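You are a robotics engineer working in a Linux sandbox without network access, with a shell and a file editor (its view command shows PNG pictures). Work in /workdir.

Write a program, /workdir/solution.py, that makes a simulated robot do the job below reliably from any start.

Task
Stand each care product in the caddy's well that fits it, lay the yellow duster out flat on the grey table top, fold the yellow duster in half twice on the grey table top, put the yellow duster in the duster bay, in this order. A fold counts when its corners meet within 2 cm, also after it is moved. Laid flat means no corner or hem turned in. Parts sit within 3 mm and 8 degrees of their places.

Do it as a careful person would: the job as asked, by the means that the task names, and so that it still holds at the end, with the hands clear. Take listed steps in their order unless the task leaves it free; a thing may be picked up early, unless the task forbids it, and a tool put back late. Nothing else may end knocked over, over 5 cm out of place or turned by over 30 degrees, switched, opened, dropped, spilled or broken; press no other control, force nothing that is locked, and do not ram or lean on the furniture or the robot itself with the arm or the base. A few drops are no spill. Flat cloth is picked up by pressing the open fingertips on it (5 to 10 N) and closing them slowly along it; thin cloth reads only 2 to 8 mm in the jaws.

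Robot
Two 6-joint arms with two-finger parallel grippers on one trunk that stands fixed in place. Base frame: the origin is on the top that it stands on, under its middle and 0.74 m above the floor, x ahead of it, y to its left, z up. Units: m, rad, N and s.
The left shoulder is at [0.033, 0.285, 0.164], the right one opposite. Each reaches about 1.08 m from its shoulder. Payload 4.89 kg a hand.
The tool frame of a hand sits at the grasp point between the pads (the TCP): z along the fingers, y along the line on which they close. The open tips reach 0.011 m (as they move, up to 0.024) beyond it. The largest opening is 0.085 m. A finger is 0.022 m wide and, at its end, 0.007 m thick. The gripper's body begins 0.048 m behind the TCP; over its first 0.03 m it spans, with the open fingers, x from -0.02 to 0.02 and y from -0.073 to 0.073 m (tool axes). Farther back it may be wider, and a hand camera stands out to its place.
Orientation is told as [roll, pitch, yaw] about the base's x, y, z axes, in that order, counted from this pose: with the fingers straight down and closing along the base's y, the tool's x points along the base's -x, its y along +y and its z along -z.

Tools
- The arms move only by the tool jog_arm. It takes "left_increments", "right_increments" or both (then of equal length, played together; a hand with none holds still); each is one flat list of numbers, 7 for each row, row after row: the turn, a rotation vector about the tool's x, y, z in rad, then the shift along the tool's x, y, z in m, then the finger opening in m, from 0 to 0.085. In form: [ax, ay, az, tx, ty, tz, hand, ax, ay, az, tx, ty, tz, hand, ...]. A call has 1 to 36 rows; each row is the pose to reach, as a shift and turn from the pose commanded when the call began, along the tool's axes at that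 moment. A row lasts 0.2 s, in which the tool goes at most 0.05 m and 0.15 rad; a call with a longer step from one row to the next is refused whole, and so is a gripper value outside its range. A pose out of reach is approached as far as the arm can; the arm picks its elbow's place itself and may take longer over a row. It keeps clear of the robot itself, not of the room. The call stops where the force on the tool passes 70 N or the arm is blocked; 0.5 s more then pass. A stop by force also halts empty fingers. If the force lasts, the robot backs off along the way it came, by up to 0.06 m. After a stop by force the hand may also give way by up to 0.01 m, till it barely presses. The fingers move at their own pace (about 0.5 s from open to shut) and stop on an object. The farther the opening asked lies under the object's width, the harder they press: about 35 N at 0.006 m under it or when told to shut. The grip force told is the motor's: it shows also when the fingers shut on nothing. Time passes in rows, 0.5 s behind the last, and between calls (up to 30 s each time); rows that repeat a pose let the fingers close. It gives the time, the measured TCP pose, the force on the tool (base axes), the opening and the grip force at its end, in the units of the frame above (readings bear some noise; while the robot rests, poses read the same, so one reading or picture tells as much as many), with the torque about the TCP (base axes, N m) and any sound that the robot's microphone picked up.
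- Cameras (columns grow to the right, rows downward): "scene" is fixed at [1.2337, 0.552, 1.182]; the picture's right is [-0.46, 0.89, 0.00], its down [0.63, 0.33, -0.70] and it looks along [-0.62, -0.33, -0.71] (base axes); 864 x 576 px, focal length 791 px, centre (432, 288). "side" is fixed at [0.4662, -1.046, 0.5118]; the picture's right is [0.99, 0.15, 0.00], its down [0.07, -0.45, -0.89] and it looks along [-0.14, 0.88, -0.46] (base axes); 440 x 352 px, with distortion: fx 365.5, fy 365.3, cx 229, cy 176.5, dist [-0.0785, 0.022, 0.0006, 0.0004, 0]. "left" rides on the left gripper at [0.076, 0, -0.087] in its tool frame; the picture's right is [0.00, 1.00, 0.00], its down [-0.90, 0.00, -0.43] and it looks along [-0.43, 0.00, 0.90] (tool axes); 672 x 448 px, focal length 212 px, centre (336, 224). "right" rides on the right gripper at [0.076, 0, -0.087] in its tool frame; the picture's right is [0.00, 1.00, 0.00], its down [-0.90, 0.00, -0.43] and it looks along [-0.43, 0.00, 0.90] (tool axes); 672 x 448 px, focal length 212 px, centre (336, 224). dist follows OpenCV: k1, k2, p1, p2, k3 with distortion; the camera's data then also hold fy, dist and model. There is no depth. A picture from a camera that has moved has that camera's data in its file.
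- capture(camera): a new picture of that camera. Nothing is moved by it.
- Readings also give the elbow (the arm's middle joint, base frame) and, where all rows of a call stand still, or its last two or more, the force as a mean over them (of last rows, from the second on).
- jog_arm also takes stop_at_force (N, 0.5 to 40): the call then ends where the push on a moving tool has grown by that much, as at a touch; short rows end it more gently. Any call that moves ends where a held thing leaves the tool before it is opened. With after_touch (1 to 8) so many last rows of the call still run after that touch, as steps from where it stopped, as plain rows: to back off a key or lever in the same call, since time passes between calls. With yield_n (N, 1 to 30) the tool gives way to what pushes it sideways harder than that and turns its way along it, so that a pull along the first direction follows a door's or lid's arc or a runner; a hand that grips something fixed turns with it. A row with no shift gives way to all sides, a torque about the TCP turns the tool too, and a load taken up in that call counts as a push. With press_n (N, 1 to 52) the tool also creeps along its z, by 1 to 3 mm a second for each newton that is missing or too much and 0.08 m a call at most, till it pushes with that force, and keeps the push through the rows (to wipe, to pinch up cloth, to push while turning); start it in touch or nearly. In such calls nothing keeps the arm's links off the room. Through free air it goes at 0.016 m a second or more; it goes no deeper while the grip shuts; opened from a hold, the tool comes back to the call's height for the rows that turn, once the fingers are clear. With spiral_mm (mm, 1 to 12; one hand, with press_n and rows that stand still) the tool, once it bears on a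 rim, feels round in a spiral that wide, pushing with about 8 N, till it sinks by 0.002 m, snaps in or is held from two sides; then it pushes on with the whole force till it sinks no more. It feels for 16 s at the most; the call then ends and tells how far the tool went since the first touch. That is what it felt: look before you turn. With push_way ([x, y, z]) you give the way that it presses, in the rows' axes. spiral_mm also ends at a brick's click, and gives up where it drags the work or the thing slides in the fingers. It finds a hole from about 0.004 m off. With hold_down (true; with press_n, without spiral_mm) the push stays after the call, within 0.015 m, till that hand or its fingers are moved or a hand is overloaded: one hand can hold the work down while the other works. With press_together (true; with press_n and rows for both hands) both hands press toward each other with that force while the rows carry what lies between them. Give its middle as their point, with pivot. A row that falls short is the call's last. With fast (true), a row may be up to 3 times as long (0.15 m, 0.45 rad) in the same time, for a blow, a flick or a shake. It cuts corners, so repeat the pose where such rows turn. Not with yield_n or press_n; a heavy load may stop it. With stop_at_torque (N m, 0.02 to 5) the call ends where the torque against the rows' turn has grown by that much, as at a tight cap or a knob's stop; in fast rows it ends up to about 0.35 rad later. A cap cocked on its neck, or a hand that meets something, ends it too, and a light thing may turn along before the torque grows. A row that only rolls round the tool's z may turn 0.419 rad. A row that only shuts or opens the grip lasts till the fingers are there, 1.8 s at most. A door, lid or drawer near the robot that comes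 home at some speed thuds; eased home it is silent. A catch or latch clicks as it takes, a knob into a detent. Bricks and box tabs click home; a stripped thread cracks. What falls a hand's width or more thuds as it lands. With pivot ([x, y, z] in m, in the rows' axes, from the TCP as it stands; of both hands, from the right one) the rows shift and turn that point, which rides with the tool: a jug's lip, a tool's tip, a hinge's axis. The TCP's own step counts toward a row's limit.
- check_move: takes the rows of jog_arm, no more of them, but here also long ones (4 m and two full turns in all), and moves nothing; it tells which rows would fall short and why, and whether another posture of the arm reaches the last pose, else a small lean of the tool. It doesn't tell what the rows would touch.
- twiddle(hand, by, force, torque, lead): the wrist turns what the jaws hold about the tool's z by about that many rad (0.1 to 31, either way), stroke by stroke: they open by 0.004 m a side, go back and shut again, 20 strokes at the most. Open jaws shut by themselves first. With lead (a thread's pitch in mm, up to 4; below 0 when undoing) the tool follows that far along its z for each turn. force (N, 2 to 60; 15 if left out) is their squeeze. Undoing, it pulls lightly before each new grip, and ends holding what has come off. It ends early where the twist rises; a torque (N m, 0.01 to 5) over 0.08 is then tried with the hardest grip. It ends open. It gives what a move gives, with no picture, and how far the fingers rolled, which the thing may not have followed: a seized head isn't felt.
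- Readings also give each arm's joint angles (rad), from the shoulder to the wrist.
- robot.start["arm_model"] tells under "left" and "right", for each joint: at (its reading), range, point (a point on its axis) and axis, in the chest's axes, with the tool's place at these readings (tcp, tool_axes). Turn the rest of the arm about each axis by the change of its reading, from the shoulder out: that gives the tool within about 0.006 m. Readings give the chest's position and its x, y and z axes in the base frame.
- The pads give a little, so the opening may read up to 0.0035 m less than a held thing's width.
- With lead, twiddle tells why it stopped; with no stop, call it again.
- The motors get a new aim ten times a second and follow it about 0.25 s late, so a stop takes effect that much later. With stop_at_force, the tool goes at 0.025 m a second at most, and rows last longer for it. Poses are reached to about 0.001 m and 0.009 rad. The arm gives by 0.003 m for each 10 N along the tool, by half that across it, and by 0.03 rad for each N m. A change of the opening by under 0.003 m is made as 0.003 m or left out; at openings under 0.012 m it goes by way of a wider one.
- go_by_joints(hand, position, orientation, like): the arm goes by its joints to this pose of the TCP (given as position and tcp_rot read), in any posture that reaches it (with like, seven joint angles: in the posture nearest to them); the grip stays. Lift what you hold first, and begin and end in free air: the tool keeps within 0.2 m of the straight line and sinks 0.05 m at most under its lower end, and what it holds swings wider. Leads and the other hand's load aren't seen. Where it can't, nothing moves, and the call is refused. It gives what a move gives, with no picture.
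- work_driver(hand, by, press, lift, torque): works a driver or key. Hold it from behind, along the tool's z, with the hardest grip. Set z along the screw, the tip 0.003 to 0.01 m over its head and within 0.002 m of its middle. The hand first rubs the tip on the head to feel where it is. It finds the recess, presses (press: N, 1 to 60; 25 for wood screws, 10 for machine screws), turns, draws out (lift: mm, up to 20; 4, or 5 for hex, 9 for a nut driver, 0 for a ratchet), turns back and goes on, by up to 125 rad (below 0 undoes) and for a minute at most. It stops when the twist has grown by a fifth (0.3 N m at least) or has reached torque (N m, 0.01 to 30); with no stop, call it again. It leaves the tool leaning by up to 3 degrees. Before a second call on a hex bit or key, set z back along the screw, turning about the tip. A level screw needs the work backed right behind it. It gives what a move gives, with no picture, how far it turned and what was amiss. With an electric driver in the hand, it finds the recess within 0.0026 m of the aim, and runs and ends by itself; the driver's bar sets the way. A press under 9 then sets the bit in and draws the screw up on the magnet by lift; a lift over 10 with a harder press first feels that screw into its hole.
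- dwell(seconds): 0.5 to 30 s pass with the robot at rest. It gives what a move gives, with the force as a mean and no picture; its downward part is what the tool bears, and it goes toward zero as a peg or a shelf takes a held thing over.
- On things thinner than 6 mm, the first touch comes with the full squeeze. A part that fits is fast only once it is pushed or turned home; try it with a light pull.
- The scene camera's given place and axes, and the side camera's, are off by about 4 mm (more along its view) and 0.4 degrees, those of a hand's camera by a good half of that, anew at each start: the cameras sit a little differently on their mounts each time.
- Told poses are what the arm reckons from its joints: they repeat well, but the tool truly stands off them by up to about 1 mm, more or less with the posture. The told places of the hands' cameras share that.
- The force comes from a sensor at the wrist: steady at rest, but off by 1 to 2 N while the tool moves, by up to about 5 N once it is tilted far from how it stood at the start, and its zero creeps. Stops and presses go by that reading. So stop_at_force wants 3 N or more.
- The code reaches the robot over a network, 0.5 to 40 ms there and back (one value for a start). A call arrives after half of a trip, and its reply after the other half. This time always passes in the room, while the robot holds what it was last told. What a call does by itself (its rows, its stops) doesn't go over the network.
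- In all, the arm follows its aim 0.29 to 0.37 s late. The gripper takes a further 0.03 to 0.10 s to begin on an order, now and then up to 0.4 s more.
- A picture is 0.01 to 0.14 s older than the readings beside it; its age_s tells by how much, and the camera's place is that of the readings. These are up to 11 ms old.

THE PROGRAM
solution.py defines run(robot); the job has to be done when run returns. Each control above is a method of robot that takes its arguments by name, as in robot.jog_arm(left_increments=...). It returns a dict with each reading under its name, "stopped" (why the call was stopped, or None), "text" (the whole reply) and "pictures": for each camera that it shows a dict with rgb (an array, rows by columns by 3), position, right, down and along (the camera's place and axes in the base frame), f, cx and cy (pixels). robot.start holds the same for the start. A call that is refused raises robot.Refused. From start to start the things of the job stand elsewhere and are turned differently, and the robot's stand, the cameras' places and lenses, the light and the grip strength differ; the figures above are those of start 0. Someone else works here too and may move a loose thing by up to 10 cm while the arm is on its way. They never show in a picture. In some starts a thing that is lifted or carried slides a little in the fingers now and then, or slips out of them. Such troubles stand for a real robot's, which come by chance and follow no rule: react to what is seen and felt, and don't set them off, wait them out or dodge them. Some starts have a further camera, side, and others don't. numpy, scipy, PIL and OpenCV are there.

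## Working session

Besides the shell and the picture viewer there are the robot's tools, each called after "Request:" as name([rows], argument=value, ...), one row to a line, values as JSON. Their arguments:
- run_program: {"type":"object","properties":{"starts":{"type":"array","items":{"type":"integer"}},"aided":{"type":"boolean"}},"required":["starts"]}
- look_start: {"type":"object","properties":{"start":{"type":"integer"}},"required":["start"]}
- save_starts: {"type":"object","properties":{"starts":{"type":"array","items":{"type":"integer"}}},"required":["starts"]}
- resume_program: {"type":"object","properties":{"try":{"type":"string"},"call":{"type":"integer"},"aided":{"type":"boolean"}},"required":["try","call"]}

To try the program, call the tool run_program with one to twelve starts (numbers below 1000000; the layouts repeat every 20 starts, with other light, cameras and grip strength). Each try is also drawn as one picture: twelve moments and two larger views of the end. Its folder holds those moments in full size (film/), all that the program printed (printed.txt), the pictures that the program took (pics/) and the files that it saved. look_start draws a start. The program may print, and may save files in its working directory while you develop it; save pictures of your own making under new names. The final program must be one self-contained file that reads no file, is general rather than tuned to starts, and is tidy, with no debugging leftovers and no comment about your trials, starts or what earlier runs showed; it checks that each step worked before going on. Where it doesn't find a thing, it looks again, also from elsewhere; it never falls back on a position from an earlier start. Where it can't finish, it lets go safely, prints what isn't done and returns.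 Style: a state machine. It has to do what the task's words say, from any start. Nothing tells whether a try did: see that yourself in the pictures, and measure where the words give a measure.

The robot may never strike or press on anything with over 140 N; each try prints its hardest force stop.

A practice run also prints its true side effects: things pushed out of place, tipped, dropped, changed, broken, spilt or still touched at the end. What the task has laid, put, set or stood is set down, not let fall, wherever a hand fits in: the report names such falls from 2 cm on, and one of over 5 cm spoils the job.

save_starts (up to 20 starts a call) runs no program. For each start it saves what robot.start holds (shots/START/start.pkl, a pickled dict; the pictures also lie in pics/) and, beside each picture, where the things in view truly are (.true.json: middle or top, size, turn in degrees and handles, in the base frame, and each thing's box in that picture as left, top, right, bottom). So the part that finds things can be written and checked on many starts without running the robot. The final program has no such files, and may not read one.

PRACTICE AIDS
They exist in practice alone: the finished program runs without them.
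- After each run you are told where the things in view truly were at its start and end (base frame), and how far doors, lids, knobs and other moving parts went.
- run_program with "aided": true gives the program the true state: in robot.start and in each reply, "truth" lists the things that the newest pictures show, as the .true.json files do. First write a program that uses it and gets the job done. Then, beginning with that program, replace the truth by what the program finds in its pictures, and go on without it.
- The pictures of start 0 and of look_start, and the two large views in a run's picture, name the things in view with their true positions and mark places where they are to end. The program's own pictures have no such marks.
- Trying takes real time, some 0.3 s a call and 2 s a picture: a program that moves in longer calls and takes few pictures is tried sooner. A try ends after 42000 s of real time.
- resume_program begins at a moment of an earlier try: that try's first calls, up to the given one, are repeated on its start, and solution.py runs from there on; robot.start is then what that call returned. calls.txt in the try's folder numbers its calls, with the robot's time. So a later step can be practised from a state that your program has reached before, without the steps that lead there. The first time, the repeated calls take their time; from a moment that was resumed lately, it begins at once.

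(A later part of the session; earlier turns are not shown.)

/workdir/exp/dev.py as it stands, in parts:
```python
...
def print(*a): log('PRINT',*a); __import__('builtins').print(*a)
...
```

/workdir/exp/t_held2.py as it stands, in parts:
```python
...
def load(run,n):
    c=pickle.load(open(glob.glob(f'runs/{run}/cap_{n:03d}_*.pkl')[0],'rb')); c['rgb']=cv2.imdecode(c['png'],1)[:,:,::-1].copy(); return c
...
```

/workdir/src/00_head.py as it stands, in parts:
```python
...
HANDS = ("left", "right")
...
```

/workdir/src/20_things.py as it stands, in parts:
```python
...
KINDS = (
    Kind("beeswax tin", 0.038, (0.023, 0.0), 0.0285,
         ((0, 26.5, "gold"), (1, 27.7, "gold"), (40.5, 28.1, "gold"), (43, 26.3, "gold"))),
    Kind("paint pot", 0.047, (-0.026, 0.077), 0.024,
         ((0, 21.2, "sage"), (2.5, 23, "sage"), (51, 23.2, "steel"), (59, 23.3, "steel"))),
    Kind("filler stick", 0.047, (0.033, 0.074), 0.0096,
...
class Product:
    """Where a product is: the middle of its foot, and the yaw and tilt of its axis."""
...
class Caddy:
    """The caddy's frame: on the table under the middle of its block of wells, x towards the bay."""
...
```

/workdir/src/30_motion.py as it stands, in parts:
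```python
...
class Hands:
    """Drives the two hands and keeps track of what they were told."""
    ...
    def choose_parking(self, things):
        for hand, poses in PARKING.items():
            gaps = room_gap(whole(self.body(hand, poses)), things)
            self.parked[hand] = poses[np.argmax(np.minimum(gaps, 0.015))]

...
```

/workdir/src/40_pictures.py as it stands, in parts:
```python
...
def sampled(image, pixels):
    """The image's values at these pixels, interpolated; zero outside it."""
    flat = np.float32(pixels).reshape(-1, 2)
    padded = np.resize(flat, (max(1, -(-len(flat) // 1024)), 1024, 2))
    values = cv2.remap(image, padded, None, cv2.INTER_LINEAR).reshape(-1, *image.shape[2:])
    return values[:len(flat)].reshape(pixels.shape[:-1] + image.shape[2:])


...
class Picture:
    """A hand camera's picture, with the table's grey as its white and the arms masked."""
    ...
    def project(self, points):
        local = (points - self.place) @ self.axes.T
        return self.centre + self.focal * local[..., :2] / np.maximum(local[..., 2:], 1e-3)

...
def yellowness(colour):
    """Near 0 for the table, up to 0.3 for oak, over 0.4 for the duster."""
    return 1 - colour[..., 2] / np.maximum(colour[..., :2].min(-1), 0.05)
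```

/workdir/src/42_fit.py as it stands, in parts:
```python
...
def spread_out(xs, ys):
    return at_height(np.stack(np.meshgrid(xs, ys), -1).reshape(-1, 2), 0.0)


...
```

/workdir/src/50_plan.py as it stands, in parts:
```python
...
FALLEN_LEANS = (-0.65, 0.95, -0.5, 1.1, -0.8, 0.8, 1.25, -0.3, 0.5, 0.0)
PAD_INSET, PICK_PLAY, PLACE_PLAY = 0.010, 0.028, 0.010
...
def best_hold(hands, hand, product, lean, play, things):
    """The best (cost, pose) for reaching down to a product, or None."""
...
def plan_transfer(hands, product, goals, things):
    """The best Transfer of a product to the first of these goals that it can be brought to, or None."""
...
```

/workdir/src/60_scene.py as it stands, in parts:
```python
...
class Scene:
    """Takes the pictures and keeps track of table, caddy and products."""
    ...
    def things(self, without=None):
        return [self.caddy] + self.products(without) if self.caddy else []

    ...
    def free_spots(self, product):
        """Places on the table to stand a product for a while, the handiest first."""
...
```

```bash
cd /workdir; grep -n -E "PRINT|STATE (PICK|CARRY|INSERT|SET_DOWN|RECOVER_P|CHECK|SEARCH)|plan_transfer|fit_held" runs/062_start18/log.txt | awk -F: '$1<900' | grep -n -i -E "brush|PRINT" | cut -c1-260 | head -40; cat src/70_stock.py
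```

```text
5:45:[47.6 c23] PRINT carry: stopped in row 2 (right hand): the held thing left the tool; the commanded pose is now the measured one
13:79:[68.6 c34] PRINT carry: stopped in row 2 (right hand): the held thing left the tool; the commanded pose is now the measured one
52:277:[217.4 c130]   plan_transfer 0.4s wax brush [1.0753, left, -0.2, [0.384, -0.235, 0.0828, -0.0, -0.2, 0.0], [0.2449, 0.4007, 0.088, 1.8355, -0.2, 0.0]]
55:290:[229.9 c136] PRINT carry: stopped in row 2 (left hand): the held thing left the tool; the commanded pose is now the measured one
58:302:[235.2 c139]   plan_transfer 0.1s wax brush None
61:317:[243.3 c143]   plan_transfer 0.1s wax brush None
63:718:[748.2 c386] PRINT The fold is not true, so the duster is opened again.
# ---------------------------------------------------------------- the steps for the products

CADDY_VIEWS = make_pose([[0.48, 0.33, 0.30], [0.42, 0.45, 0.40], [0.42, 0.20, 0.40]], 0.0, 0.15)
TABLE_VIEWS = np.array([[0.52, -0.28, 0.26, 0.0, 0.1, 0], [0.36, -0.28, 0.26, 0.0, 0.45, 0], [0.42, -0.10, 0.26, 0.3, 0.3, 0]])
SEARCH_POINTS = ((0.42, -0.15), (0.24, -0.42), (0.22, -0.15), (0.42, -0.42), (0.42, 0.15), (0.2, 0.12),
                 (0.42, 0.42), (0.24, 0.45), (0.08, -0.14), (0.08, 0.16), (0.16, -0.56))
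ODD_RESTS = ((math.pi / 2, 0.012), (1.15, 0), (0.75, 0), (0.35, 0), (math.pi / 2, 0.028))
SQUEEZE, LIFT = 0.005, 0.08
WELL_DEPTH = BLOCK_TOP - WELL_FLOOR


class ProductSteps:
    """The states that bring the products into their wells."""

    def __init__(self, hands, scene):
        self.hands, self.scene = hands, scene
        self.transfer = self.grip = None
        self.tries = Counter()

    def survey(self):
        hands, scene = self.hands, self.scene
        hands.parked["right"] = PARKING["right"][-1]
        for view in CADDY_VIEWS:
            hands.arrange({"left": view, "right": TABLE_VIEWS[0]}, [], lowest=0.16)
            caddy, met = find_caddy([scene.see("left")])
            if met > 0.45:
                break
        else:
            raise Trouble("the caddy was not found")
        scene.caddy, pictures = caddy, [scene.see("right")]
        scene.calibrate("left")
        for view in TABLE_VIEWS[1:]:
            hands.arrange({"right": view}, scene.things())
            pictures.append(scene.see("right"))
        scene.calibrate("right")
        for picture in pictures:
            picture.remount(scene.mounts["right"])
        scene.table = find_table(pictures)
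        scene.find(pictures)
        return State.SEARCH

    def search(self):
        """Look for the missing products: where they were last seen, then all over the table, then from other sides."""
        scene, pictures = self.scene, []
        lost = [kind for kind in scene.missing if kind in scene.last_seen][:1]
        views = [(scene.last_seen[kind][:2], side, side == 2 and self.tries[kind, "touched"])
                 for kind in lost for side in range(3)]
        views += [(point, side, side) for side in range(2) for point in SEARCH_POINTS]
        for point, side, thorough in views:
            if not scene.missing:
                break
            try:
                pictures.append(scene.look_at(at_height(point, 0.0), 0.33, side))
            except Trouble:
                continue
            if norm(np.subtract(point, scene.caddy.origin[:2])) < 0.2:
                scene.refit_caddy(pictures[-1])
            scene.review(pictures[-1])
            scene.find(pictures[-2:])
            scene.find(pictures[-2:], math.pi / 2)
            for tilt, rise in ODD_RESTS if thorough else ():
                scene.find(pictures[-3:], tilt, rise, slack=1.0)
        scene.given_up += scene.missing
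        return State.CHOOSE

    def choose(self):
        """Plan the next transfer: into a well if that is possible, else to a free spot."""
        hands, scene = self.hands, self.scene
        if scene.missing:
            return State.SEARCH
        hands.choose_parking(scene.things())
        waiting = [scene.loose[kind] for kind in KINDS if kind in scene.loose and self.tries[kind] < 10]
        waiting.sort(key=lambda product: product.upright)
        if not waiting:
            return State.CHECK_WELLS
        for product in waiting:
            kind, things = product.kind, scene.things(product.kind)
            seat = scene.caddy.seat(kind)
            self.transfer = None
            if product.upright and self.leaves_room(seat, waiting):
                self.transfer = plan_transfer(hands, product, [seat], things)
            if not self.transfer and self.tries[kind, "moved"] < 3:
                self.transfer = plan_transfer(hands, product, scene.free_spots(product), things)
            if self.transfer:
                self.tries[kind] += 1
                return State.PICK
        if hands.out_of_reach:
            hands.out_of_reach.clear()
            return State.CHOOSE
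        return State.CHECK_WELLS

    def leaves_room(self, seat, waiting):
        """Whether the lower products can still be put in their wells once this one is in."""
        caddy = self.scene.caddy
        things = [caddy, seat, *map(caddy.seat, self.scene.seated)]
        lower = [caddy.seat(other.kind) for other in waiting if KINDS.index(other.kind) < KINDS.index(seat.kind)]
        return all(any(best_hold(self.hands, "left", other, lean, PLACE_PLAY, things) for lean in STANDING_LEANS[:3])
                   for other in lower)

    def locate(self, product, pictures):
        """Fit the product to be picked to the newest pictures; None if it is not there."""
        scene = self.scene
        score, fitted = rated(pictures, product, scene.products(product.kind), slack=float(not product.upright))
        if score < DOUBTFUL + 0.03:
            scene.forget(product.kind)
            scene.mistaken.append(product)
            return None
        scene.note(fitted)
        return fitted

    def pick(self):
        hands, scene, transfer = self.hands, self.scene, self.transfer
        hand, product, kind = transfer.hand, transfer.product, transfer.product.kind
        opening = roomy_opening(hands, hand, transfer.pick, kind, scene.things(kind))
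        hover = moved(transfer.pick, (0, 0, hover_rise(product)))
        hands.arrange({hand: hover}, scene.things(), {hand: opening})

        earlier = [] if product.upright else list(scene.recent)[-2:]
        picture = scene.see(hand)
        scene.review(picture)
        fitted = self.locate(product, earlier + [picture])
        if scene.missing:
            scene.find([picture])
            return State.CHOOSE
        pose = self.regripped(hand, fitted, transfer.pick)
        column = np.linspace(pose, hover, 4)
        if norm(fitted.middle - product.middle) > 0.008 or hands.gap(hand, column, opening, scene.things(kind)).min() < -0.002:
            return State.CHOOSE

        self.tries[kind, "touched"] += 1
        if hands.move({hand: [moved(pose, z=hover[2] - 0.02), pose]}, stop_at_force=6):
            if hands.pose(hand)[2] > pose[2] + 0.004:
                scene.forget(kind)
                raise Trouble(f"the hand met something on its way to the {kind.name}")
        fitted = self.locate(fitted, [scene.see(hand)] + ([] if product.upright else [picture]))
        if not fitted:
            raise Trouble(f"the {kind.name} is not between the fingers")
        error = self.regripped(hand, fitted, pose) - hands.pose(hand)
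        if product.upright and (norm(error[:2]) > 0.002 or abs(error[3]) > 0.04):
            hands.go({hand: hands.aim[hand] + error * (1, 1, 0, 1, 0, 0)})

        hands.grip({hand: kind.width - SQUEEZE})
        self.grip = Grip.of(fitted, hands.pose(hand))
        self.grip.foot[1] = 0.0
        scene.forget(kind)
        hands.load[hand] = self.grip.balls
        if not self.holding():
            raise Trouble(f"the {kind.name} was not gripped")
        return State.CARRY

    def regripped(self, hand, product, pose):
        """The planned grip, moved to where the product turned out to be."""
        yaw = pose[3]
        if product.kind.square or not product.upright:
            yaw += wrap(product.yaw - yaw, math.pi / 2 if product.upright else math.pi)
        return grip_pose(product, yaw, self.transfer.lean)

    def holding(self):
        return self.grip is not None and -0.0045 < self.hands.width(self.transfer.hand) - self.grip.kind.width < 0.004

    def go_holding(self, path):
        self.hands.go({self.transfer.hand: path})
        if not self.holding():
            raise Trouble(f"the {self.grip.kind.name} has slipped")

    def carry(self):
        hands, scene, transfer = self.hands, self.scene, self.transfer
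        hand, goal = transfer.hand, transfer.goal
        for_well = goal.origin[2] > 0
        lifted = moved(hands.aim[hand], (0, 0, LIFT + (0.0 if transfer.product.upright else 0.04)))
        over = self.grip.pose(at_height(goal.origin, 0.125 if for_well else LIFT), transfer.place[3])
        if self.grip.product(hands.aim[hand]).origin[2] < 0.07:
            self.go_holding(lifted)
        way = hands.route(hand, over, scene.things(), lowest=min(hands.aim[hand][2], over[2]))
        if way is None:
            hands.out_of_reach.append((hand, over))
            raise Trouble(f"no clear way for the {goal.kind.name}")
        self.go_holding(way)
        return State.INSERT if for_well else State.SET_DOWN

    def measure_grip(self):
        """See how the product sits in the fingers now; gives the picture and the product."""
        hand = self.transfer.hand
        picture, pose = self.scene.see(hand), self.hands.pose(hand)
        met, product = fit_held(picture, self.grip.product(pose), self.scene.products())
        if met > 0.5:
            self.grip = Grip.of(product, pose)
        return picture, self.grip.product(pose)

    def aim_at(self, foot, yaw):
        """The aim that brings the held product upright onto this point, as the hand now reads."""
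        hand = self.transfer.hand
        return self.hands.aim[hand] + self.grip.pose(foot, yaw) - self.hands.pose(hand)

    def insert(self):
        hands, scene, transfer = self.hands, self.scene, self.transfer
        hand, kind, yaw = transfer.hand, self.grip.kind, transfer.place[3]
        picture, held = self.measure_grip()
        scene.refit_caddy(picture, [held])
        if norm(scene.caddy.seat(kind).origin - transfer.goal.origin) > 0.006:
            return self.redirect([scene.caddy.seat(kind)])
        for attempt in range(3):
            self.go_holding(self.aim_at(at_height(scene.caddy.seat(kind).origin, BLOCK_TOP + 0.028), yaw))
            picture, held = self.measure_grip()
            if not scene.refit_caddy(picture, [held]):
                raise Trouble("the wells do not show")
            if kind.square:
                yaw += wrap(scene.caddy.yaw - yaw, math.pi / 2)
            home = self.aim_at(scene.caddy.seat(kind).origin, yaw)
            if self.lower_into_well(home):
                return self.let_go()
        raise Trouble(f"the {kind.name} does not go into its well")

    def lower_into_well(self, home):
        """Lower the product until it bears on something, feel for the well if that is the rim."""
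        hands, hand = self.hands, self.transfer.hand
        down = (-UP @ tool_axes(home)).tolist()

        def height():
            if not self.holding():
                raise Trouble(f"the {self.grip.kind.name} has slipped")
            return hands.pose(hand)[2] - home[2]

        self.go_holding(moved(home, (0, 0, WELL_DEPTH + 0.014)))
        hands.move({hand: moved(home, (0, 0, -0.008))}, stop_at_force=8)
        if height() > 0.011:
            hands.play({hand: [hands.aim[hand]] * 2}, press_n=8, spiral_mm=3, push_way=down)
        if 0.005 < height() < 0.017:
            hands.play({hand: [hands.aim[hand]] * 5}, press_n=14, push_way=down)
        return height() < 0.012

    def set_down(self):
        hands, hand, goal = self.hands, self.transfer.hand, self.transfer.goal
        self.tries[goal.kind, "moved"] += 1
        self.measure_grip()
        home = self.aim_at(goal.origin, self.transfer.place[3])
        self.go_holding(moved(home, (0, 0, 0.02)))
        hands.move({hand: moved(home, (0, 0, -0.012))}, stop_at_force=5)
        return self.let_go()

    def let_go(self):
        """Open the hand, draw it up, and see that the product stands where it was put."""
        hands, scene, hand, kind = self.hands, self.scene, self.transfer.hand, self.grip.kind
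        product = self.grip.product(hands.pose(hand))
        in_well = scene.caddy.footprint(product.origin) < 0
        hands.grip({hand: min(OPEN, kind.width + PLACE_PLAY)})
        self.grip = hands.load[hand] = None
        scene.note(scene.caddy.seat(kind) if in_well else Product(kind, at_height(product.origin, 0.0), product.yaw))
        hands.go({hand: moved(hands.aim[hand], (0, 0, 0.11))})
        picture = scene.see(hand)
        if in_well:
            scene.refit_caddy(picture)
        scene.review(picture)
        return State.CHOOSE

    def redirect(self, goals):
        """Give the held product another goal, the first of these that can be reached."""
        for goal in goals:
            place = best_hold(self.hands, self.transfer.hand, goal, self.grip.lean, PLACE_PLAY, self.scene.things())
            if place:
                self.transfer = replace(self.transfer, goal=goal, place=place[1])
                return State.CARRY
        raise Trouble(f"no place for the {self.grip.kind.name}")

    def recover(self):
        """After trouble: stand a product that is still held on the table, or look for one that fell."""
        hands, scene = self.hands, self.scene
        if self.holding():
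            return self.redirect(scene.free_spots(self.grip.product(hands.pose(self.transfer.hand))))
        if self.grip:
            scene.last_seen[self.grip.kind] = hands.pose(self.transfer.hand)[:3]
            self.release_crooked(self.transfer.hand)
        self.grip, hands.load = None, dict.fromkeys(HANDS)
        hands.rise(0.17)
        scene.recent = deque(list(scene.recent)[-4:], maxlen=8)
        return State.CHOOSE if scene.table is not None else State.SURVEY

    def release_crooked(self, hand):
        """Set down and let go what sits in the fingers in some unplanned way."""
        hands = self.hands
        if hands.width(hand) > hands.opening[hand] + 0.002 and hands.reading[f"{hand}_gripper_force"] > 5:
            hands.move({hand: moved(hands.aim[hand], z=0.01)}, stop_at_force=5)
            hands.grip({hand: min(OPEN, hands.width(hand) + 0.02)})

    def check_wells(self):
        """Look at the caddy aslant and see that each product stands in its well."""
        scene = self.scene
        self.tries["check"] += 1
        picture = scene.look_at(scene.caddy.to_base(0.05 * UP), 0.27, self.tries["check"])
        scene.refit_caddy(picture)
        scene.review(picture)
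        return State.SEARCH if scene.missing and self.tries["check"] < 4 else State.INSPECT
```

```bash
cd /workdir; sed -n 270,330p runs/062_start18/log.txt | cut -c1-250; cat src/50_plan.py
```

```text
[214.9 c127]   jog 1 {'stop_at_force': 8} stopped in row 1 (left hand): the force on the tool changed by as much as was asked; the commanded pose now lies on the row's line, as far along as the tool got l [0.251, 0.3483, 0.0854, -2.087, 0.0, 0.004] w
[216.1 c128]   jog 1   l [0.2509, 0.3483, 0.0854, -2.087, 0.0, 0.004] w 0.048 F [0.2, 0.5, 0.0]
[216.1 c128]   note 0.0s oil bottle@[0.2524, 0.3488, 0.006] y0.00 t0.00 true [[0.251, 0.35, 0.059], [0.006, 0.111], 0]
[217.4 c129]   jog 3   l [0.2515, 0.3484, 0.1954, -2.088, -0.004, -0.002] w 0.048 F [0.1, 0.3, -0.9]
[217.4 c130]   cap 47 left insert
[217.4 c130]   refit_caddy 0.1s True [0.2811, 0.4286, 0.0] 0.0029
[217.4 c130] STATE CHOOSE
[217.4 c130]   plan_transfer 0.4s wax brush [1.0753, left, -0.2, [0.384, -0.235, 0.0828, -0.0, -0.2, 0.0], [0.2449, 0.4007, 0.088, 1.8355, -0.2, 0.0]]
[217.4 c130] STATE PICK
[222.2 c131]   jog 16   l [0.3847, -0.234, 0.1566, 0.002, -0.199, 0.0] w 0.0512 F [0.4, 0.6, -1.4] r [0.5051, -0.5006, 0.3978, 0.001, 0.004, 0.004] w 0.0852 F [-0.1, -0.8, 0.6]
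[222.2 c132]   cap 48 left pick
[222.2 c132]   note 0.0s wax brush@[0.3864, -0.2374, 0.0007] y-0.00 t-0.00 true [[0.386, -0.236, 0.053], [0.0, 0.106], 0]
[222.2 c132]   locate 0.0s wax brush@[0.3868, -0.235, 0.0009] y-0.00 t-0.00 -> wax brush@[0.3864, -0.2374, 0.0007] y-0.00 t-0.00
[226.3 c133]   jog 3 {'stop_at_force': 6}  l [0.3845, -0.2363, 0.0841, 0.002, -0.199, -0.002] w 0.0512 F [0.5, 0.5, -0.9]
[226.3 c134]   cap 49 left pick
[226.3 c134]   note 0.0s wax brush@[0.3868, -0.2371, 0.001] y-0.00 t0.00 true [[0.386, -0.236, 0.053], [0.0, 0.106], 0]
[226.3 c134]   locate 0.1s wax brush@[0.3864, -0.2374, 0.0007] y-0.00 t-0.00 -> wax brush@[0.3868, -0.2371, 0.001] y-0.00 t0.00
[228.7 c135]   jog 1   l [0.3845, -0.2364, 0.0844, -0.0, -0.199, -0.002] w 0.024 F [0.5, 0.8, -0.8]
[228.7 c135] STATE CARRY
[229.9 c136]   jog 2  stopped in row 2 (left hand): the held thing left the tool; the commanded pose is now the measured one l [0.3841, -0.2365, 0.164, 0.0, -0.199, -0.004] w 0.018 F [0.3, 0.5, -1.4]
[229.9 c136] PRINT carry: stopped in row 2 (left hand): the held thing left the tool; the commanded pose is now the measured one
[229.9 c136] STATE RECOVER_PRODUCT
[230.8 c137]   jog 1   l [0.3843, -0.2365, 0.1707, 0.0, -0.199, -0.004] w 0.018 F [0.1, 0.4, -1.3]
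[230.8 c137] STATE CHOOSE
[230.8 c137] STATE SEARCH
[235.2 c138]   jog 18   l [0.5002, 0.5004, 0.3974, -0.002, 0.002, -0.007] w 0.0848 F [0.0, 0.1, -0.6] r [0.4151, -0.2363, 0.2379, 0.001, 0.004, 0.002] w 0.0852 F [0.2, -0.8, 0.3]
[235.2 c139]   cap 50 right search
[235.2 c139]   review 0.0s missing [wax brush]
[235.2 c139]   find 0.3s [] missing [wax brush]
[235.2 c139]   note 0.0s wax brush@[0.3708, -0.238, 0.0123] y3.12 t1.57 true [[0.318, -0.238, 0.012], [-0.006, 0.03], 89]
[235.2 c139]   find 1.8s [1.5708] missing []
[235.2 c139] STATE CHOOSE
[235.2 c139]   plan_transfer 0.1s wax brush None
[235.2 c139] STATE CHECK_WELLS
[240.2 c140]   jog 9   l [0.3255, 0.5045, 0.2094, 1.047, 0.304, -0.007] w 0.0848 F [0.7, 0.1, -0.9] r [0.5053, -0.5011, 0.398, 0.001, 0.004, 0.005] w 0.0852 F [0.0, -0.9, 0.0]
[240.2 c141]   cap 51 left check_wells
[240.2 c141]   refit_caddy 0.1s True [0.2812, 0.4299, 0.0] 0.0033
[240.2 c141]   review 0.1s missing [beeswax tin]
[240.2 c141] STATE SEARCH
[243.3 c142]   jog 9   l [0.3316, 0.4308, 0.2374, -0.002, 0.004, -0.004] w 0.0848 F [0.4, 1.1, -0.8] r [0.5052, -0.5008, 0.398, 0.001, 0.004, 0.004] w 0.0852 F [0.1, -0.8, 0.0]
[243.3 c143]   cap 52 left search
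[243.3 c143]   refit_caddy 0.1s True [0.281, 0.4292, 0.0] 0.0039
[243.3 c143]   review 0.1s missing [beeswax tin]
[243.3 c143]   note 0.0s beeswax tin@[0.3044, 0.4294, 0.006] y0.00 t-0.00 true [[0.303, 0.43, 0.028], [0.006, 0.049], 0]
[243.3 c143]   find 0.3s [] missing []
[243.3 c143]   find 0.0s [1.5708] missing []
[243.3 c143] STATE CHOOSE
[243.3 c143]   plan_transfer 0.1s wax brush None
[243.3 c143] STATE CHECK_WELLS
[247.5 c144]   jog 12   l [0.2817, 0.4106, 0.2302, 1.571, -0.296, -0.002] w 0.0848 F [0.7, 0.5, 0.5] r [0.5052, -0.5009, 0.398, 0.001, 0.004, 0.004] w 0.0852 F [-0.2, -0.9, -0.2]
[247.5 c145]   cap 53 left check_wells
[247.5 c145]   refit_caddy 0.1s True [0.2809, 0.4283, 0.0] 0.0045
[247.5 c145] STATE INSPECT
[251.3 c146]   jog 12   l [0.5008, 0.5001, 0.3971, 0.0, 0.003, -0.007] w 0.0848 F [0.3, 0.2, -0.6] r [0.3851, -0.0004, 0.3875, 0.001, 0.004, 0.002] w 0.0852 F [-0.2, -1.7, 0.2]
[251.3 c147]   cap 54 right inspect
[255.4 c148]   jog 12   l [0.426, 0.1032, 0.3867, 0.002, 0.003, -0.003] w 0.0848 F [0.3, 0.9, -0.1] r [0.5051, -0.5006, 0.3977, 0.001, 0.004, 0.004] w 0.0852 F [0.1, -1.1, -0.3]
[255.4 c149]   cap 55 left inspect
[255.4 c149]   find 1.0s area 0.336 cut 0.00 sides [163.0, 250.0, 150.0, 242.0] dent 70 corners [[[0.351, -0.023], 122], [[0.367, -0.038], 120], [[0.407, -0.043], 95], [[0.42, 0.008], 145], [[0.5, 0.023], 92], [[0.511, 0.166], 133], [[0.435, 0.235], 
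[255.4 c149]   lies_flat 0.0s False
[255.4 c149]   next_to_unfold 0.0s HANG [1.9051, 1.9219, 1.9762]
[255.4 c149] STATE HANG
# ---------------------------------------------------------------- planning looks and grips

CAMERA = np.array([0.076, 0.0, -0.087])
STANDING_LEANS = (0.0, -0.2, 0.26, -0.35, 0.45, 0.7, 0.95)
FALLEN_LEANS = (-0.65, 0.95, -0.5, 1.1, -0.8, 0.8, 1.25, -0.3, 0.5, 0.0)
PAD_INSET, PICK_PLAY, PLACE_PLAY = 0.010, 0.028, 0.010


def view_poses(hands, hand, target, distance, things):
    """The poses from which a hand's camera looks down on a point from this far, the plainest first."""
    yaws, pitches = (grid.ravel() for grid in np.meshgrid(np.arange(12) * math.pi / 6, (0, -0.3, 0.3, -0.55, 0.55)))
    poses = make_pose([0, 0, 0], yaws, pitches)
    poses[:, :3] = target - tool_axes(poses) @ (CAMERA + distance * unit([-0.15, 0, 1]))
    poses = hands.arm[hand].unwound(poses)
    clear = hands.gap(hand, poses, OPEN, things, hands.parked[OTHER[hand]]) > 0.015
    poses = poses[clear & hands.reachable(hand, poses)]
    return poses[np.argsort(np.abs(poses[:, 4]) + 0.1 * np.abs(poses[:, 3]))]


def grip_pose(product, yaw, lean):
    """The pose that has the pads on a product at its grip height, the hand leaning from its axis."""
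    kind = product.kind
    pitch = lean + product.tilt * np.cos(yaw - product.yaw)
    pose = make_pose(product.point(kind.grip_height), yaw, pitch)
    tip_above_table = pose[..., 2] - PAD_INSET * np.cos(pitch) - 0.011 * np.abs(np.sin(pitch))
    pose[..., 2] += np.maximum(0.002 - tip_above_table, 0)
    pose[..., :3] -= (tip_length(kind.width) - PAD_INSET) * tool_axes(pose)[..., 2]
    return pose


def hover_rise(product):
    kind = product.kind
    return 0.035 + (kind.height - kind.grip_height if product.upright else kind.radius + 0.02)


@dataclass
class Grip:
    """How a product sits in a hand: its foot in the tool frame, and the hand's lean from its axis."""
    kind: Kind
    foot: np.ndarray
    lean: float

    @classmethod
    def of(cls, product, pose):
        foot = (product.origin - pose[:3]) @ tool_axes(pose)
        return cls(product.kind, foot, pose[4] - product.tilt * math.cos(pose[3] - product.yaw))

    def product(self, pose):
        return Product(self.kind, pose[:3] + tool_axes(pose) @ self.foot, pose[3], pose[4] - self.lean)

    def pose(self, foot, yaw):
        """The hand's pose that has the product upright on this point."""
        pose = make_pose(foot, yaw, self.lean)
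        pose[..., :3] -= tool_axes(pose) @ self.foot
        return pose

    @property
    def balls(self):
        axis = -np.array([-math.sin(self.lean), 0, math.cos(self.lean)])
        radius = self.kind.radius * (1.3 if self.kind.square else 1.0)
        return strung([(self.foot + 0.5 * radius * axis, self.foot + (self.kind.height - 0.5 * radius) * axis, 8, radius)])


@dataclass
class Transfer:
    cost: float
    hand: str
    product: Product
    goal: Product
    lean: float
    pick: np.ndarray
    place: np.ndarray


def best_hold(hands, hand, product, lean, play, things):
    """The best (cost, pose) for reaching down to a product, or None."""
    kind = product.kind
    count = 2 if not product.upright else 4 if kind.square else 24
    poses = hands.arm[hand].unwound(grip_pose(product, product.yaw + np.arange(count) * 2 * math.pi / count, lean))
    poses = poses[np.abs(poses[:, 4]) < 1.3]
    if not len(poses):
        return None
    column = np.array([moved(poses, (0, 0, rise)) for rise in (0.0, 0.02, 0.04, 0.065, 0.095, 0.125)])
    gaps = hands.gap(hand, column, min(OPEN, kind.width + play), things, hands.parked[OTHER[hand]]).min(0)
    costs = np.maximum(0.014 - gaps, 0) * 150 + 0.15 * np.abs(poses[:, 3]) + 2.0 * np.abs(poses[:, 4])
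    costs[(gaps < 0.002) | ~hands.reachable(hand, column).all(0)] = np.inf
    best = np.argmin(costs)
    return (costs[best], poses[best]) if np.isfinite(costs[best]) else None


def plan_transfer(hands, product, goals, things):
    """The best Transfer of a product to the first of these goals that it can be brought to, or None."""
    picks = {}
    for goal in goals:
        plans = []
        for lean, hand in itertools.product(STANDING_LEANS if product.upright else FALLEN_LEANS, HANDS):
            if product.upright and plans and min(plan.cost for plan in plans) < 4.0 * abs(lean):
                break
            if (lean, hand) not in picks:
                picks[lean, hand] = (best_hold(hands, hand, product, lean, PICK_PLAY, things)
                                     or best_hold(hands, hand, product, lean, PLACE_PLAY, things))
            pick = picks[lean, hand]
            place = pick and best_hold(hands, hand, goal, lean, PLACE_PLAY, things)
            if place:
                change = 0.0 if norm(hands.aim[OTHER[hand]] - hands.parked[OTHER[hand]]) < 0.05 else 0.4
                plans.append(Transfer(pick[0] + place[0] + change, hand, product, goal, lean, pick[1], place[1]))
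        if plans:
            return min(plans, key=lambda plan: plan.cost)
    return None


def roomy_opening(hands, hand, pose, kind, things):
    """As wide an opening for reaching round a product as its neighbours allow."""
    column = np.array([moved(pose, (0, 0, rise)) for rise in (0.0, 0.02, 0.04)])
    for play in np.linspace(PICK_PLAY, PLACE_PLAY, 4):
        opening = min(OPEN, kind.width + play)
        if hands.gap(hand, column, opening, things, hands.parked[OTHER[hand]]).min() > 0.002:
            break
    return opening
```

```bash
cd /workdir; sed -n 1,147p src/60_scene.py; sed -n 110,195p src/30_motion.py; head -20 exp/t_ways.py
```

```text
# ---------------------------------------------------------------- what is known of the table

SURE, DOUBTFUL, GONE = 0.32, 0.22, 0.12
CALM = 0.25


class Scene:
    """Takes the pictures and keeps track of table, caddy and products."""

    def __init__(self, hands):
        self.hands = hands
        self.mounts = {hand: np.zeros(6) for hand in HANDS}
        self.recent = deque(maxlen=8)
        self.table = self.caddy = None
        self.loose, self.last_seen = {}, {}
        self.seated, self.given_up, self.mistaken = [], [], []

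    def products(self, without=None):
        seats = [self.caddy.seat(kind) for kind in self.seated]
        return [product for product in seats + list(self.loose.values()) if product.kind != without]

    def things(self, without=None):
        return [self.caddy] + self.products(without) if self.caddy else []

    @property
    def missing(self):
        return [kind for kind in KINDS if kind not in (*self.loose, *self.seated, *self.given_up)]

    def note(self, product):
        kind = product.kind
        self.forget(kind)
        self.last_seen[kind] = product.middle
        if product.upright and norm(product.origin - self.caddy.seat(kind).origin) < 0.0045:
            self.seated.append(kind)
        else:
            self.loose[kind] = product

    def forget(self, kind):
        self.loose.pop(kind, None)
        self.seated = [other for other in self.seated if other != kind]

    def see(self, hand):
        """A picture from a hand's camera, once the arm has come to rest."""
        hands = self.hands
        time.sleep(CALM)
        shot = hands.call("capture", camera=hand)["pictures"][hand]
        arms = [hands.arm[arm].body(hands.pose(arm), np.clip(hands.width(arm), 0, OPEN)) for arm in HANDS]
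        self.recent.append(Picture(shot, joined(*map(whole, arms)), self.mounts[hand]))
        return self.recent[-1]

    def look_at(self, target, distance, choice=0):
        """Look down on a point with whichever hand can; choice picks another side to look from."""
        hands, things = self.hands, self.things()
        for hand in sorted(HANDS, key=lambda hand: abs(target[1] - 0.08 - hands.arm[hand].foot[1])):
            poses = view_poses(hands, hand, target, distance, things)
            if choice:
                poses = poses[np.abs(poses[:, 4]) > 0.1]
            if len(poses):
                hands.arrange({hand: poses[3 * choice % len(poses)]}, things)
                return self.see(hand)
        raise Trouble("no pose to look from")

    def calibrate(self, hand):
        """Look at the caddy from several sides, which tells how the hand's camera is mounted."""
        hands, things = self.hands, self.things()
        poses = view_poses(hands, hand, self.caddy.to_base(BLOCK_TOP * UP), 0.19, things)
        pictures = []
        while len(poses) and len(pictures) < 3:
            pose, poses = poses[0], poses[np.abs(wrap(poses[:, 3] - poses[0, 3])) > 1.2]
            poses = poses[np.argsort(np.abs(poses[:, 4]) + 0.2 * np.abs(poses[:, 3] - pose[3]))]
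            try:
                hands.arrange({hand: pose}, things, lowest=0.09)
            except Trouble:
                continue
            pictures.append(self.see(hand))
        if len(pictures) > 1:
            caddy, mount, met = calibrate(pictures, self.caddy)
            if met > 0.65:
                self.caddy, self.mounts[hand] = caddy, mount

    def refit_caddy(self, picture, held=()):
        """Fit the caddy to a picture, and search for it if it has been moved; tells whether it showed."""
        caddy, met = fit_caddy([picture], self.caddy, self.products() + list(held))
        if met < 0.55:
            caddy, met = find_caddy([picture], held)
            caddy, met = fit_caddy([picture], caddy, [*map(caddy.seat, self.seated), *held])
        if met >= 0.55:
            self.caddy = caddy
        return met >= 0.55

    def places(self, pictures):
        """Points of the table and the caddy that a product could rest on, as far as they are in view."""
        places = spread_out(*(np.arange(low + 0.01, high, 0.005) for low, high in self.table.T))
        places = places[np.any([picture.sees(picture.project(places)) & (norm(places - picture.place) < 0.6)
                                for picture in pictures], 0)]
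        on_block = self.caddy.distance(at_height(places, 0.02)) < 0
        places[:, 2] = np.where(on_block, BLOCK_TOP, np.where(self.caddy.footprint(places) < 0, BAY_FLOOR, 0))
        return places

    def find(self, pictures, tilt=0.0, rise=0.0, slack=0.0):
        """Look in these pictures for the missing products, resting with this tilt."""
        if not self.missing:
            return
        places, found = self.places(pictures) + rise * UP, []
        wells = np.array([self.caddy.seat(kind).origin for kind in KINDS])
        for kind in self.missing:
            for score, product in sightings(pictures, kind, np.vstack([places, wells]), tilt, self.products(), slack):
                mistakes = sum(old.kind == kind and norm(old.middle - product.middle) < 0.02 for old in self.mistaken)
                found.append((score - 0.06 * mistakes, product))
        for score, product in sorted(found, key=lambda pair: -pair[0]):
            vacant = all(other.distance(product.middle) > 0.004 for other in self.products())
            if score > SURE + 0.04 * slack and vacant and product.kind in self.missing:
                self.note(product)

    def review(self, picture):
        """Check the products that a picture shows plainly, and forget those that are no longer there."""
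        for product in self.products():
            others = self.products(product.kind)
            if product.upright and in_plain_view(picture, product, others):
                score, fitted = rated([picture], product, others)
                if score < (GONE if product.kind in self.seated else DOUBTFUL):
                    self.forget(product.kind)
                elif product.kind in self.loose and norm(fitted.origin - product.origin) > 0.005:
                    self.note(fitted)

    def bare(self, spot, radius):
        """Whether the newest picture of a spot on the table shows no cloth there."""
        points = spot + at_height(radius * np.array([0.5, 1.0])[:, None, None] * direction(np.arange(12) * math.pi / 6), 0.0)
        for picture in reversed(self.recent):
            pixels = picture.project(points)
            if picture.sees(pixels).all():
                return (yellowness(sampled(picture.colour, pixels)) < 0.25).all()
        return False

    def free_spots(self, product):
        """Places on the table to stand a product for a while, the handiest first."""
        spots = spread_out(np.arange(0.24, self.table[1, 0] - 0.08, 0.04), np.arange(-0.42, 0.2, 0.04))
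        room = room_gap((spots[:, None] + 0.02 * UP, np.array([product.kind.radius])), self.things(product.kind))
        costs = (norm(spots[:, :2] - (0.36, -0.12)) + 0.5 * norm(spots[:, :2] - product.middle[:2])
                 + 5 * np.maximum(0.08 - room, 0))
        if product.upright and product.origin[2] < 0.003:
            costs[norm(spots - product.origin) < 0.06] = np.inf
        order = [i for i in np.argsort(costs) if room[i] > 0.03 and np.isfinite(costs[i])]
        bare = (spots[i] for i in order if self.bare(spots[i], product.kind.radius + 0.015))
        return [Product(product.kind, spot) for spot in itertools.islice(bare, 8)]


        return self.play({hand: [self.aim[hand]] for hand in openings}, openings)

    def open_to(self, openings):
        if any(abs(opening - self.opening[hand]) > 0.002 for hand, opening in openings.items()):
            self.grip(openings)

    def rise(self, height):
        """Draw each hand that is lower straight up to this height."""
        for hand in HANDS:
            if self.aim[hand][2] < height - 0.005:
                self.move({hand: moved(self.aim[hand], z=height)})

    def reachable(self, hand, poses):
        """Which poses are not like one that this hand has fallen short of."""
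        fine = np.ones(poses.shape[:-1], bool)
        for goal in (goal for tried, goal in self.out_of_reach if tried == hand):
            off = poses - goal
            fine &= (norm(off[..., :3]) > 0.04) | (np.abs(off[..., 3]) > 0.45) | (norm(off[..., 4:]) > 0.12)
        return fine

    def gap(self, hand, poses, opening, things, other=None):
        """The room that each pose leaves; below zero it must not be used."""
        body = self.arm[hand].body(poses, opening)
        balls = whole(body)
        gaps = [own_gap(body) - OWN_MARGIN, room_gap(balls, things),
                ball_gap(balls, whole(self.body(OTHER[hand], other))) - ARMS_MARGIN]
        if self.load[hand] is not None:
            gaps.append(room_gap(carried(self.load[hand], poses), things))
        return np.minimum.reduce(gaps)

    def route(self, hand, goal, things, lowest=0.0):
        """The shortest of a few simple ways to a pose that keeps clear, or None."""
        start, ways = self.aim[hand], [[goal]]
        for z in (0.0, 0.16, 0.22, 0.32, 0.42):
            z = max(z, start[2], goal[2], lowest)
            first, last = moved(start, z=z), moved(goal, z=z)
            ways.append([first, last, goal])
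            for x, share in itertools.product((0.36, 0.48), (0.15, 0.5, 0.85)):
                via = first + share * (last - first)
                via[0] = max(via[0], x)
                ways += [[via, goal], [first, via, last, goal]]
        ends = self.gap(hand, np.array([start, goal]), self.opening[hand], things)
        for way in sorted(ways, key=lambda way: len(traced([start] + way))):
            poses = traced([start] + way, 0.02)
            travelled = np.minimum(norm(poses[:, :2] - start[:2]), norm(poses[:, :2] - goal[:2]))
            needed = np.minimum(0.012, min(ends[0], max(ends[1], 0.0)) - 0.001 + 0.3 * travelled)
            if poses[travelled > 0.001, 2].min(initial=1.0) >= lowest - 1e-6:
                if (self.gap(hand, poses, self.opening[hand], things) >= needed).all():
                    return way
        return None

    def travel(self, hand, goal, things, opening=None, lowest=0.0):
        goal = self.arm[hand].unwound(goal)
        way = self.route(hand, goal, things, lowest)
        if way is None:
            self.out_of_reach.append((hand, goal))
            raise Trouble(f"no clear way for the {hand} hand")
        self.go({hand: way}, openings=None if opening is None else {hand: opening})

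    def choose_parking(self, things):
        for hand, poses in PARKING.items():
            gaps = room_gap(whole(self.body(hand, poses)), things)
            self.parked[hand] = poses[np.argmax(np.minimum(gaps, 0.015))]

    def arrange(self, goals, things, openings=None, lowest=0.0):
        """Bring the hands to these poses and park a hand that has none: together if that is clear, else in turn."""
        goals = {hand: self.arm[hand].unwound(goals.get(hand, self.parked[hand])) for hand in HANDS}
        openings = {hand: (openings or {}).get(hand, OPEN) for hand in HANDS}
        count = max(row_count(self.aim[hand], goals[hand], 0.02) for hand in HANDS)
        lines = {hand: np.linspace(self.aim[hand], goals[hand], count + 1) for hand in HANDS}
        gaps = [self.gap(hand, lines[hand], max(openings[hand], self.opening[hand]), things, lines[OTHER[hand]])
                for hand in HANDS]
        if np.min(gaps) > 0.008 and min(line[:, 2].min() for line in lines.values()) >= lowest:
            self.go(goals, openings=openings)
            return
        self.open_to({hand: min(openings[hand], self.opening[hand]) for hand in HANDS})
        waiting = [hand for hand in HANDS if norm(self.aim[hand] - goals[hand]) > 0.005]
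        if len(waiting) == 2 and all(self.route(hand, goals[hand], things, lowest) is None for hand in HANDS):
            for hand in sorted(HANDS, key=lambda hand: self.route(hand, self.parked[hand], things, lowest) is None):
                self.travel(hand, self.parked[hand], things, lowest=lowest)
        waiting.sort(key=lambda hand: (self.route(hand, goals[hand], things, lowest) is None, -goals[hand][2]))
        for hand in waiting:
            self.travel(hand, goals[hand], things, openings[hand], lowest)
        self.open_to(openings)


import glob,pickle,json,numpy as np,time,math,sys
exec(compile(''.join(open(f).read() for f in sorted(glob.glob('/workdir/src/[0-9]*.py'))),'src','exec'),globals())
class R: pass
def rect(m,size): return Outline((np.abs(MAP-m)<np.array(size)/2).all(-1),np.zeros(MAP_SHAPE,bool))
class Got(Exception): pass
def approach(s,options):
    t=time.process_time(); p=best_plan(s.hands,options,s.scene.things()); raise Got(p,time.process_time()-t)
DusterSteps.approach=approach
def show(f):
    try: f()
    except Got as g:
        p,t=g.args
        if not p: return 'NONE(%.0fs)'%t,None
        q=[x for x,_ in p.values()]; w=np.mean([x.way[-1] for x in q],0)
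        return '%s[%s|%.2f,%.2f t%.1f b%.1f]%s'%(''.join(h[0] for h in p),','.join('%.2g'%x.lean for x in q),w[0],w[1],w[3],w[4],'(%.0fs)'%t if t>2 else ''),p
for k in map(int,sys.argv[1:]) if sys.argv[1:] else range(20):
    r=R(); r.start=pickle.load(open(f'/workdir/shots/{k}/start.pkl','rb')); H=Hands(r)
    T={t['name']:t for f in glob.glob(f'/workdir/shots/{k}/**/*.true.json',recursive=True) for t in json.load(open(f))['things']}
    top=np.array(T['grey table top']['top'][:2]) if 'grey table top' in T else np.array(T['oak caddy']['centre'][:2])-(.135,.33)
    sc=Scene(H); sc.table=np.array([top-TABLE_SIZE/2,top+TABLE_SIZE/2]); sc.caddy=Caddy(at_height(top+(0.03,0.33),0.),0.); sc.seated=list(KINDS); H.choose_parking(sc.things())
```

```bash
cd /workdir; sed -n 1,102p src/40_pictures.py; cat > exp/t_b18.py <<'EOF'
import glob,pickle,json,numpy as np,time,math,sys,cv2
exec(compile(''.join(open(f).read() for f in sorted(glob.glob('/workdir/src/[0-9]*.py'))),'src','exec'),globals())
class R: pass
r=R(); r.start=pickle.load(open('/workdir/shots/18/start.pkl','rb')); H=Hands(r)
def pic(f):
    c=pickle.load(open(f,'rb')); c['rgb']=cv2.imdecode(c['png'],1)[:,:,::-1].copy(); return Picture(c,c['arms'],c['mount'])
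sc=Scene(H); sc.table=np.array([[-.1,-.5],[.6,.7]]); sc.caddy=Caddy(np.array([.2811,.4286,0]),.003); brush=[k for k in KINDS if 'brush' in k.name][0]; sc.seated=[k for k in KINDS if k!=brush]
for n in range(46,51): sc.recent.append(pic(glob.glob('/workdir/runs/062_start18/cap_%03d*'%n)[0]))
H.choose_parking(sc.things()); p=Product(brush,np.array([.3708,-.238,.0123]),3.12,1.57)
sp=sc.free_spots(p); print([s.origin.round(2) for s in sp])
P=sc.recent[-1]; print(yellowness(sampled(P.colour,P.project(spread_out(np.arange(.24,.5,.08),np.arange(-.42,.2,.08))))).round(2))
for lean in FALLEN_LEANS:
    print(lean,[(h,(lambda b:b and (round(b[0],2),b[1].round(2)))(best_hold(H,h,p,lean,PLACE_PLAY,sc.things()))) for h in HANDS])
print(plan_transfer(H,p,sp,sc.things()))
EOF
python3 exp/t_b18.py
```

```text
# ---------------------------------------------------------------- pictures


def sampled(image, pixels):
    """The image's values at these pixels, interpolated; zero outside it."""
    flat = np.float32(pixels).reshape(-1, 2)
    padded = np.resize(flat, (max(1, -(-len(flat) // 1024)), 1024, 2))
    values = cv2.remap(image, padded, None, cv2.INTER_LINEAR).reshape(-1, *image.shape[2:])
    return values[:len(flat)].reshape(pixels.shape[:-1] + image.shape[2:])


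def blurred(image, sigma):
    return cv2.GaussianBlur(image, (0, 0), sigma)


class Picture:
    """A hand camera's picture, with the table's grey as its white and the arms masked."""

    def __init__(self, shot, arms, mount=np.zeros(6)):
        self.shot = shot
        self.focal, self.centre = shot["f"], np.array([shot["cx"], shot["cy"]]) - 0.5
        self.remount(mount)
        rgb = np.asarray(shot["rgb"], np.float32) + 2
        size = rgb.shape[1::-1]
        pixels = np.stack(np.meshgrid(*(np.arange(1.5, n, 4) for n in size)), -1)
        ranges = self.free_ranges(self.rays(pixels), arms)
        self.nearness = cv2.resize(1 / ranges, size)
        self.free = np.float32(self.nearness < 0.25)
        self.colour = rgb / self.table_grey(rgb[2::4, 2::4], self.on_plane(pixels, 0.0), np.isinf(ranges))

    def remount(self, mount):
        """Set the camera's place and axes, corrected by a turn and a shift in its own frame."""
        told = np.array([self.shot[key] for key in ("right", "down", "along")])
        self.axes = Rotation.from_rotvec(mount[:3]).as_matrix() @ told
        self.place = self.shot["position"] + mount[3:] @ told

    def free_ranges(self, rays, balls):
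        """How far each ray goes before it meets one of the balls."""
        centres, radii = balls[0] - self.place, balls[1]
        ahead = (dot(centres, centres) - radii ** 2 > 0.02 ** 2) & (centres @ self.axes[2] > 0)
        centres, radii = np.float32(centres[ahead]), np.float32(radii[ahead])
        met = np.float32(rays) @ centres.T > np.sqrt(dot(centres, centres) - radii ** 2)
        return np.where(met, norm(centres) - radii, np.inf).min(-1, initial=np.inf)

    @staticmethod
    def table_grey(rgb, places, free):
        dull = rgb.min(-1) > 0.68 * rgb.max(-1)
        near = (np.abs(places[..., 0] - 0.28) < 0.25) & (np.abs(places[..., 1]) < 0.55)
        samples = rgb[free & dull & near & (rgb.mean(-1) > 60)]
        return np.median(samples if len(samples) > 200 else rgb[free], 0)

    def project(self, points):
        local = (points - self.place) @ self.axes.T
        return self.centre + self.focal * local[..., :2] / np.maximum(local[..., 2:], 1e-3)

    def rays(self, pixels):
        return unit(at_height((pixels - self.centre) / self.focal, 1.0) @ self.axes)

    def on_plane(self, pixels, z):
        rays = self.rays(pixels)
        return self.place + rays * ((self.place[2] - z) / np.maximum(-rays[..., 2:], 1e-3))

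    def sees(self, pixels):
        return sampled(self.free, pixels) > 0.99

    def shows(self, points):
        """Which points lie in the picture with no arm in front of them."""
        pixels = self.project(points)
        inside = ((pixels > 0) & (pixels < np.subtract(self.free.shape[::-1], 1))).all(-1)
        return inside & (sampled(self.nearness, pixels) * norm(points - self.place) < 0.9)

    @cached_property
    def tints(self):
        """log(red / green), log(blue / green) and log(green) for each pixel."""
        red, green, blue = np.moveaxis(np.log(blurred(self.colour, 0.7) + 0.02), -1, 0)
        return np.dstack([red - green, blue - green, green])

    @cached_property
    def slopes(self):
        """How fast brightness and colour change across and down the picture, in shade as in light."""
        smooth = blurred(self.colour, 0.7)
        level = blurred(self.colour, 2.0) + 0.08
        slopes = []
        for order in ((1, 0), (0, 1)):
            slope = cv2.Scharr(smooth, cv2.CV_32F, *order) / (32 * level)
            grey = slope.mean(-1, keepdims=True)
            slopes.append(grey + 2.0 * (slope - grey))
        return slopes

    @cached_property
    def grain(self):
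        """The edges as a field: twice their direction, with a length of one where they are clear."""
        x, y = self.slopes
        field = np.dstack([dot(y, y) - dot(x, x), -2 * dot(x, y)])
        return blurred(field / (dot(x, x) + dot(y, y) + 0.004)[..., None], 0.8)


def yellowness(colour):
    """Near 0 for the table, up to 0.3 for oak, over 0.4 for the duster."""
    return 1 - colour[..., 2] / np.maximum(colour[..., :2].min(-1), 0.05)


[array([ 0.36, -0.14,  0.  ]), array([ 0.36, -0.1 ,  0.  ]), array([ 0.32, -0.14,  0.  ]), array([ 0.36, -0.18,  0.  ]), array([ 0.32, -0.18,  0.  ]), array([ 0.4 , -0.14,  0.  ]), array([ 0.32, -0.1 ,  0.  ]), array([ 0.4 , -0.18,  0.  ])]
[ 0.03  0.01  0.03  0.03  0.02  0.01  0.04  0.02 -0.01  0.06  0.01  0.05
 -0.03  0.01  0.04  0.01 -0.   -0.03  0.02  0.   -0.   -0.03  0.65 -0.01
 -0.03 -0.02  0.42  0.46 -0.02 -0.03  0.76  0.66]
-0.65 [('left', None), ('right', None)]
0.95 [('left', None), ('right', None)]
-0.5 [('left', None), ('right', None)]
1.1 [('left', None), ('right', None)]
-0.8 [('left', None), ('right', None)]
0.8 [('left', None), ('right', None)]
1.25 [('left', None), ('right', None)]
-0.3 [('left', None), ('right', None)]
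0.5 [('left', None), ('right', None)]
0.0 [('left', None), ('right', None)]
None
```

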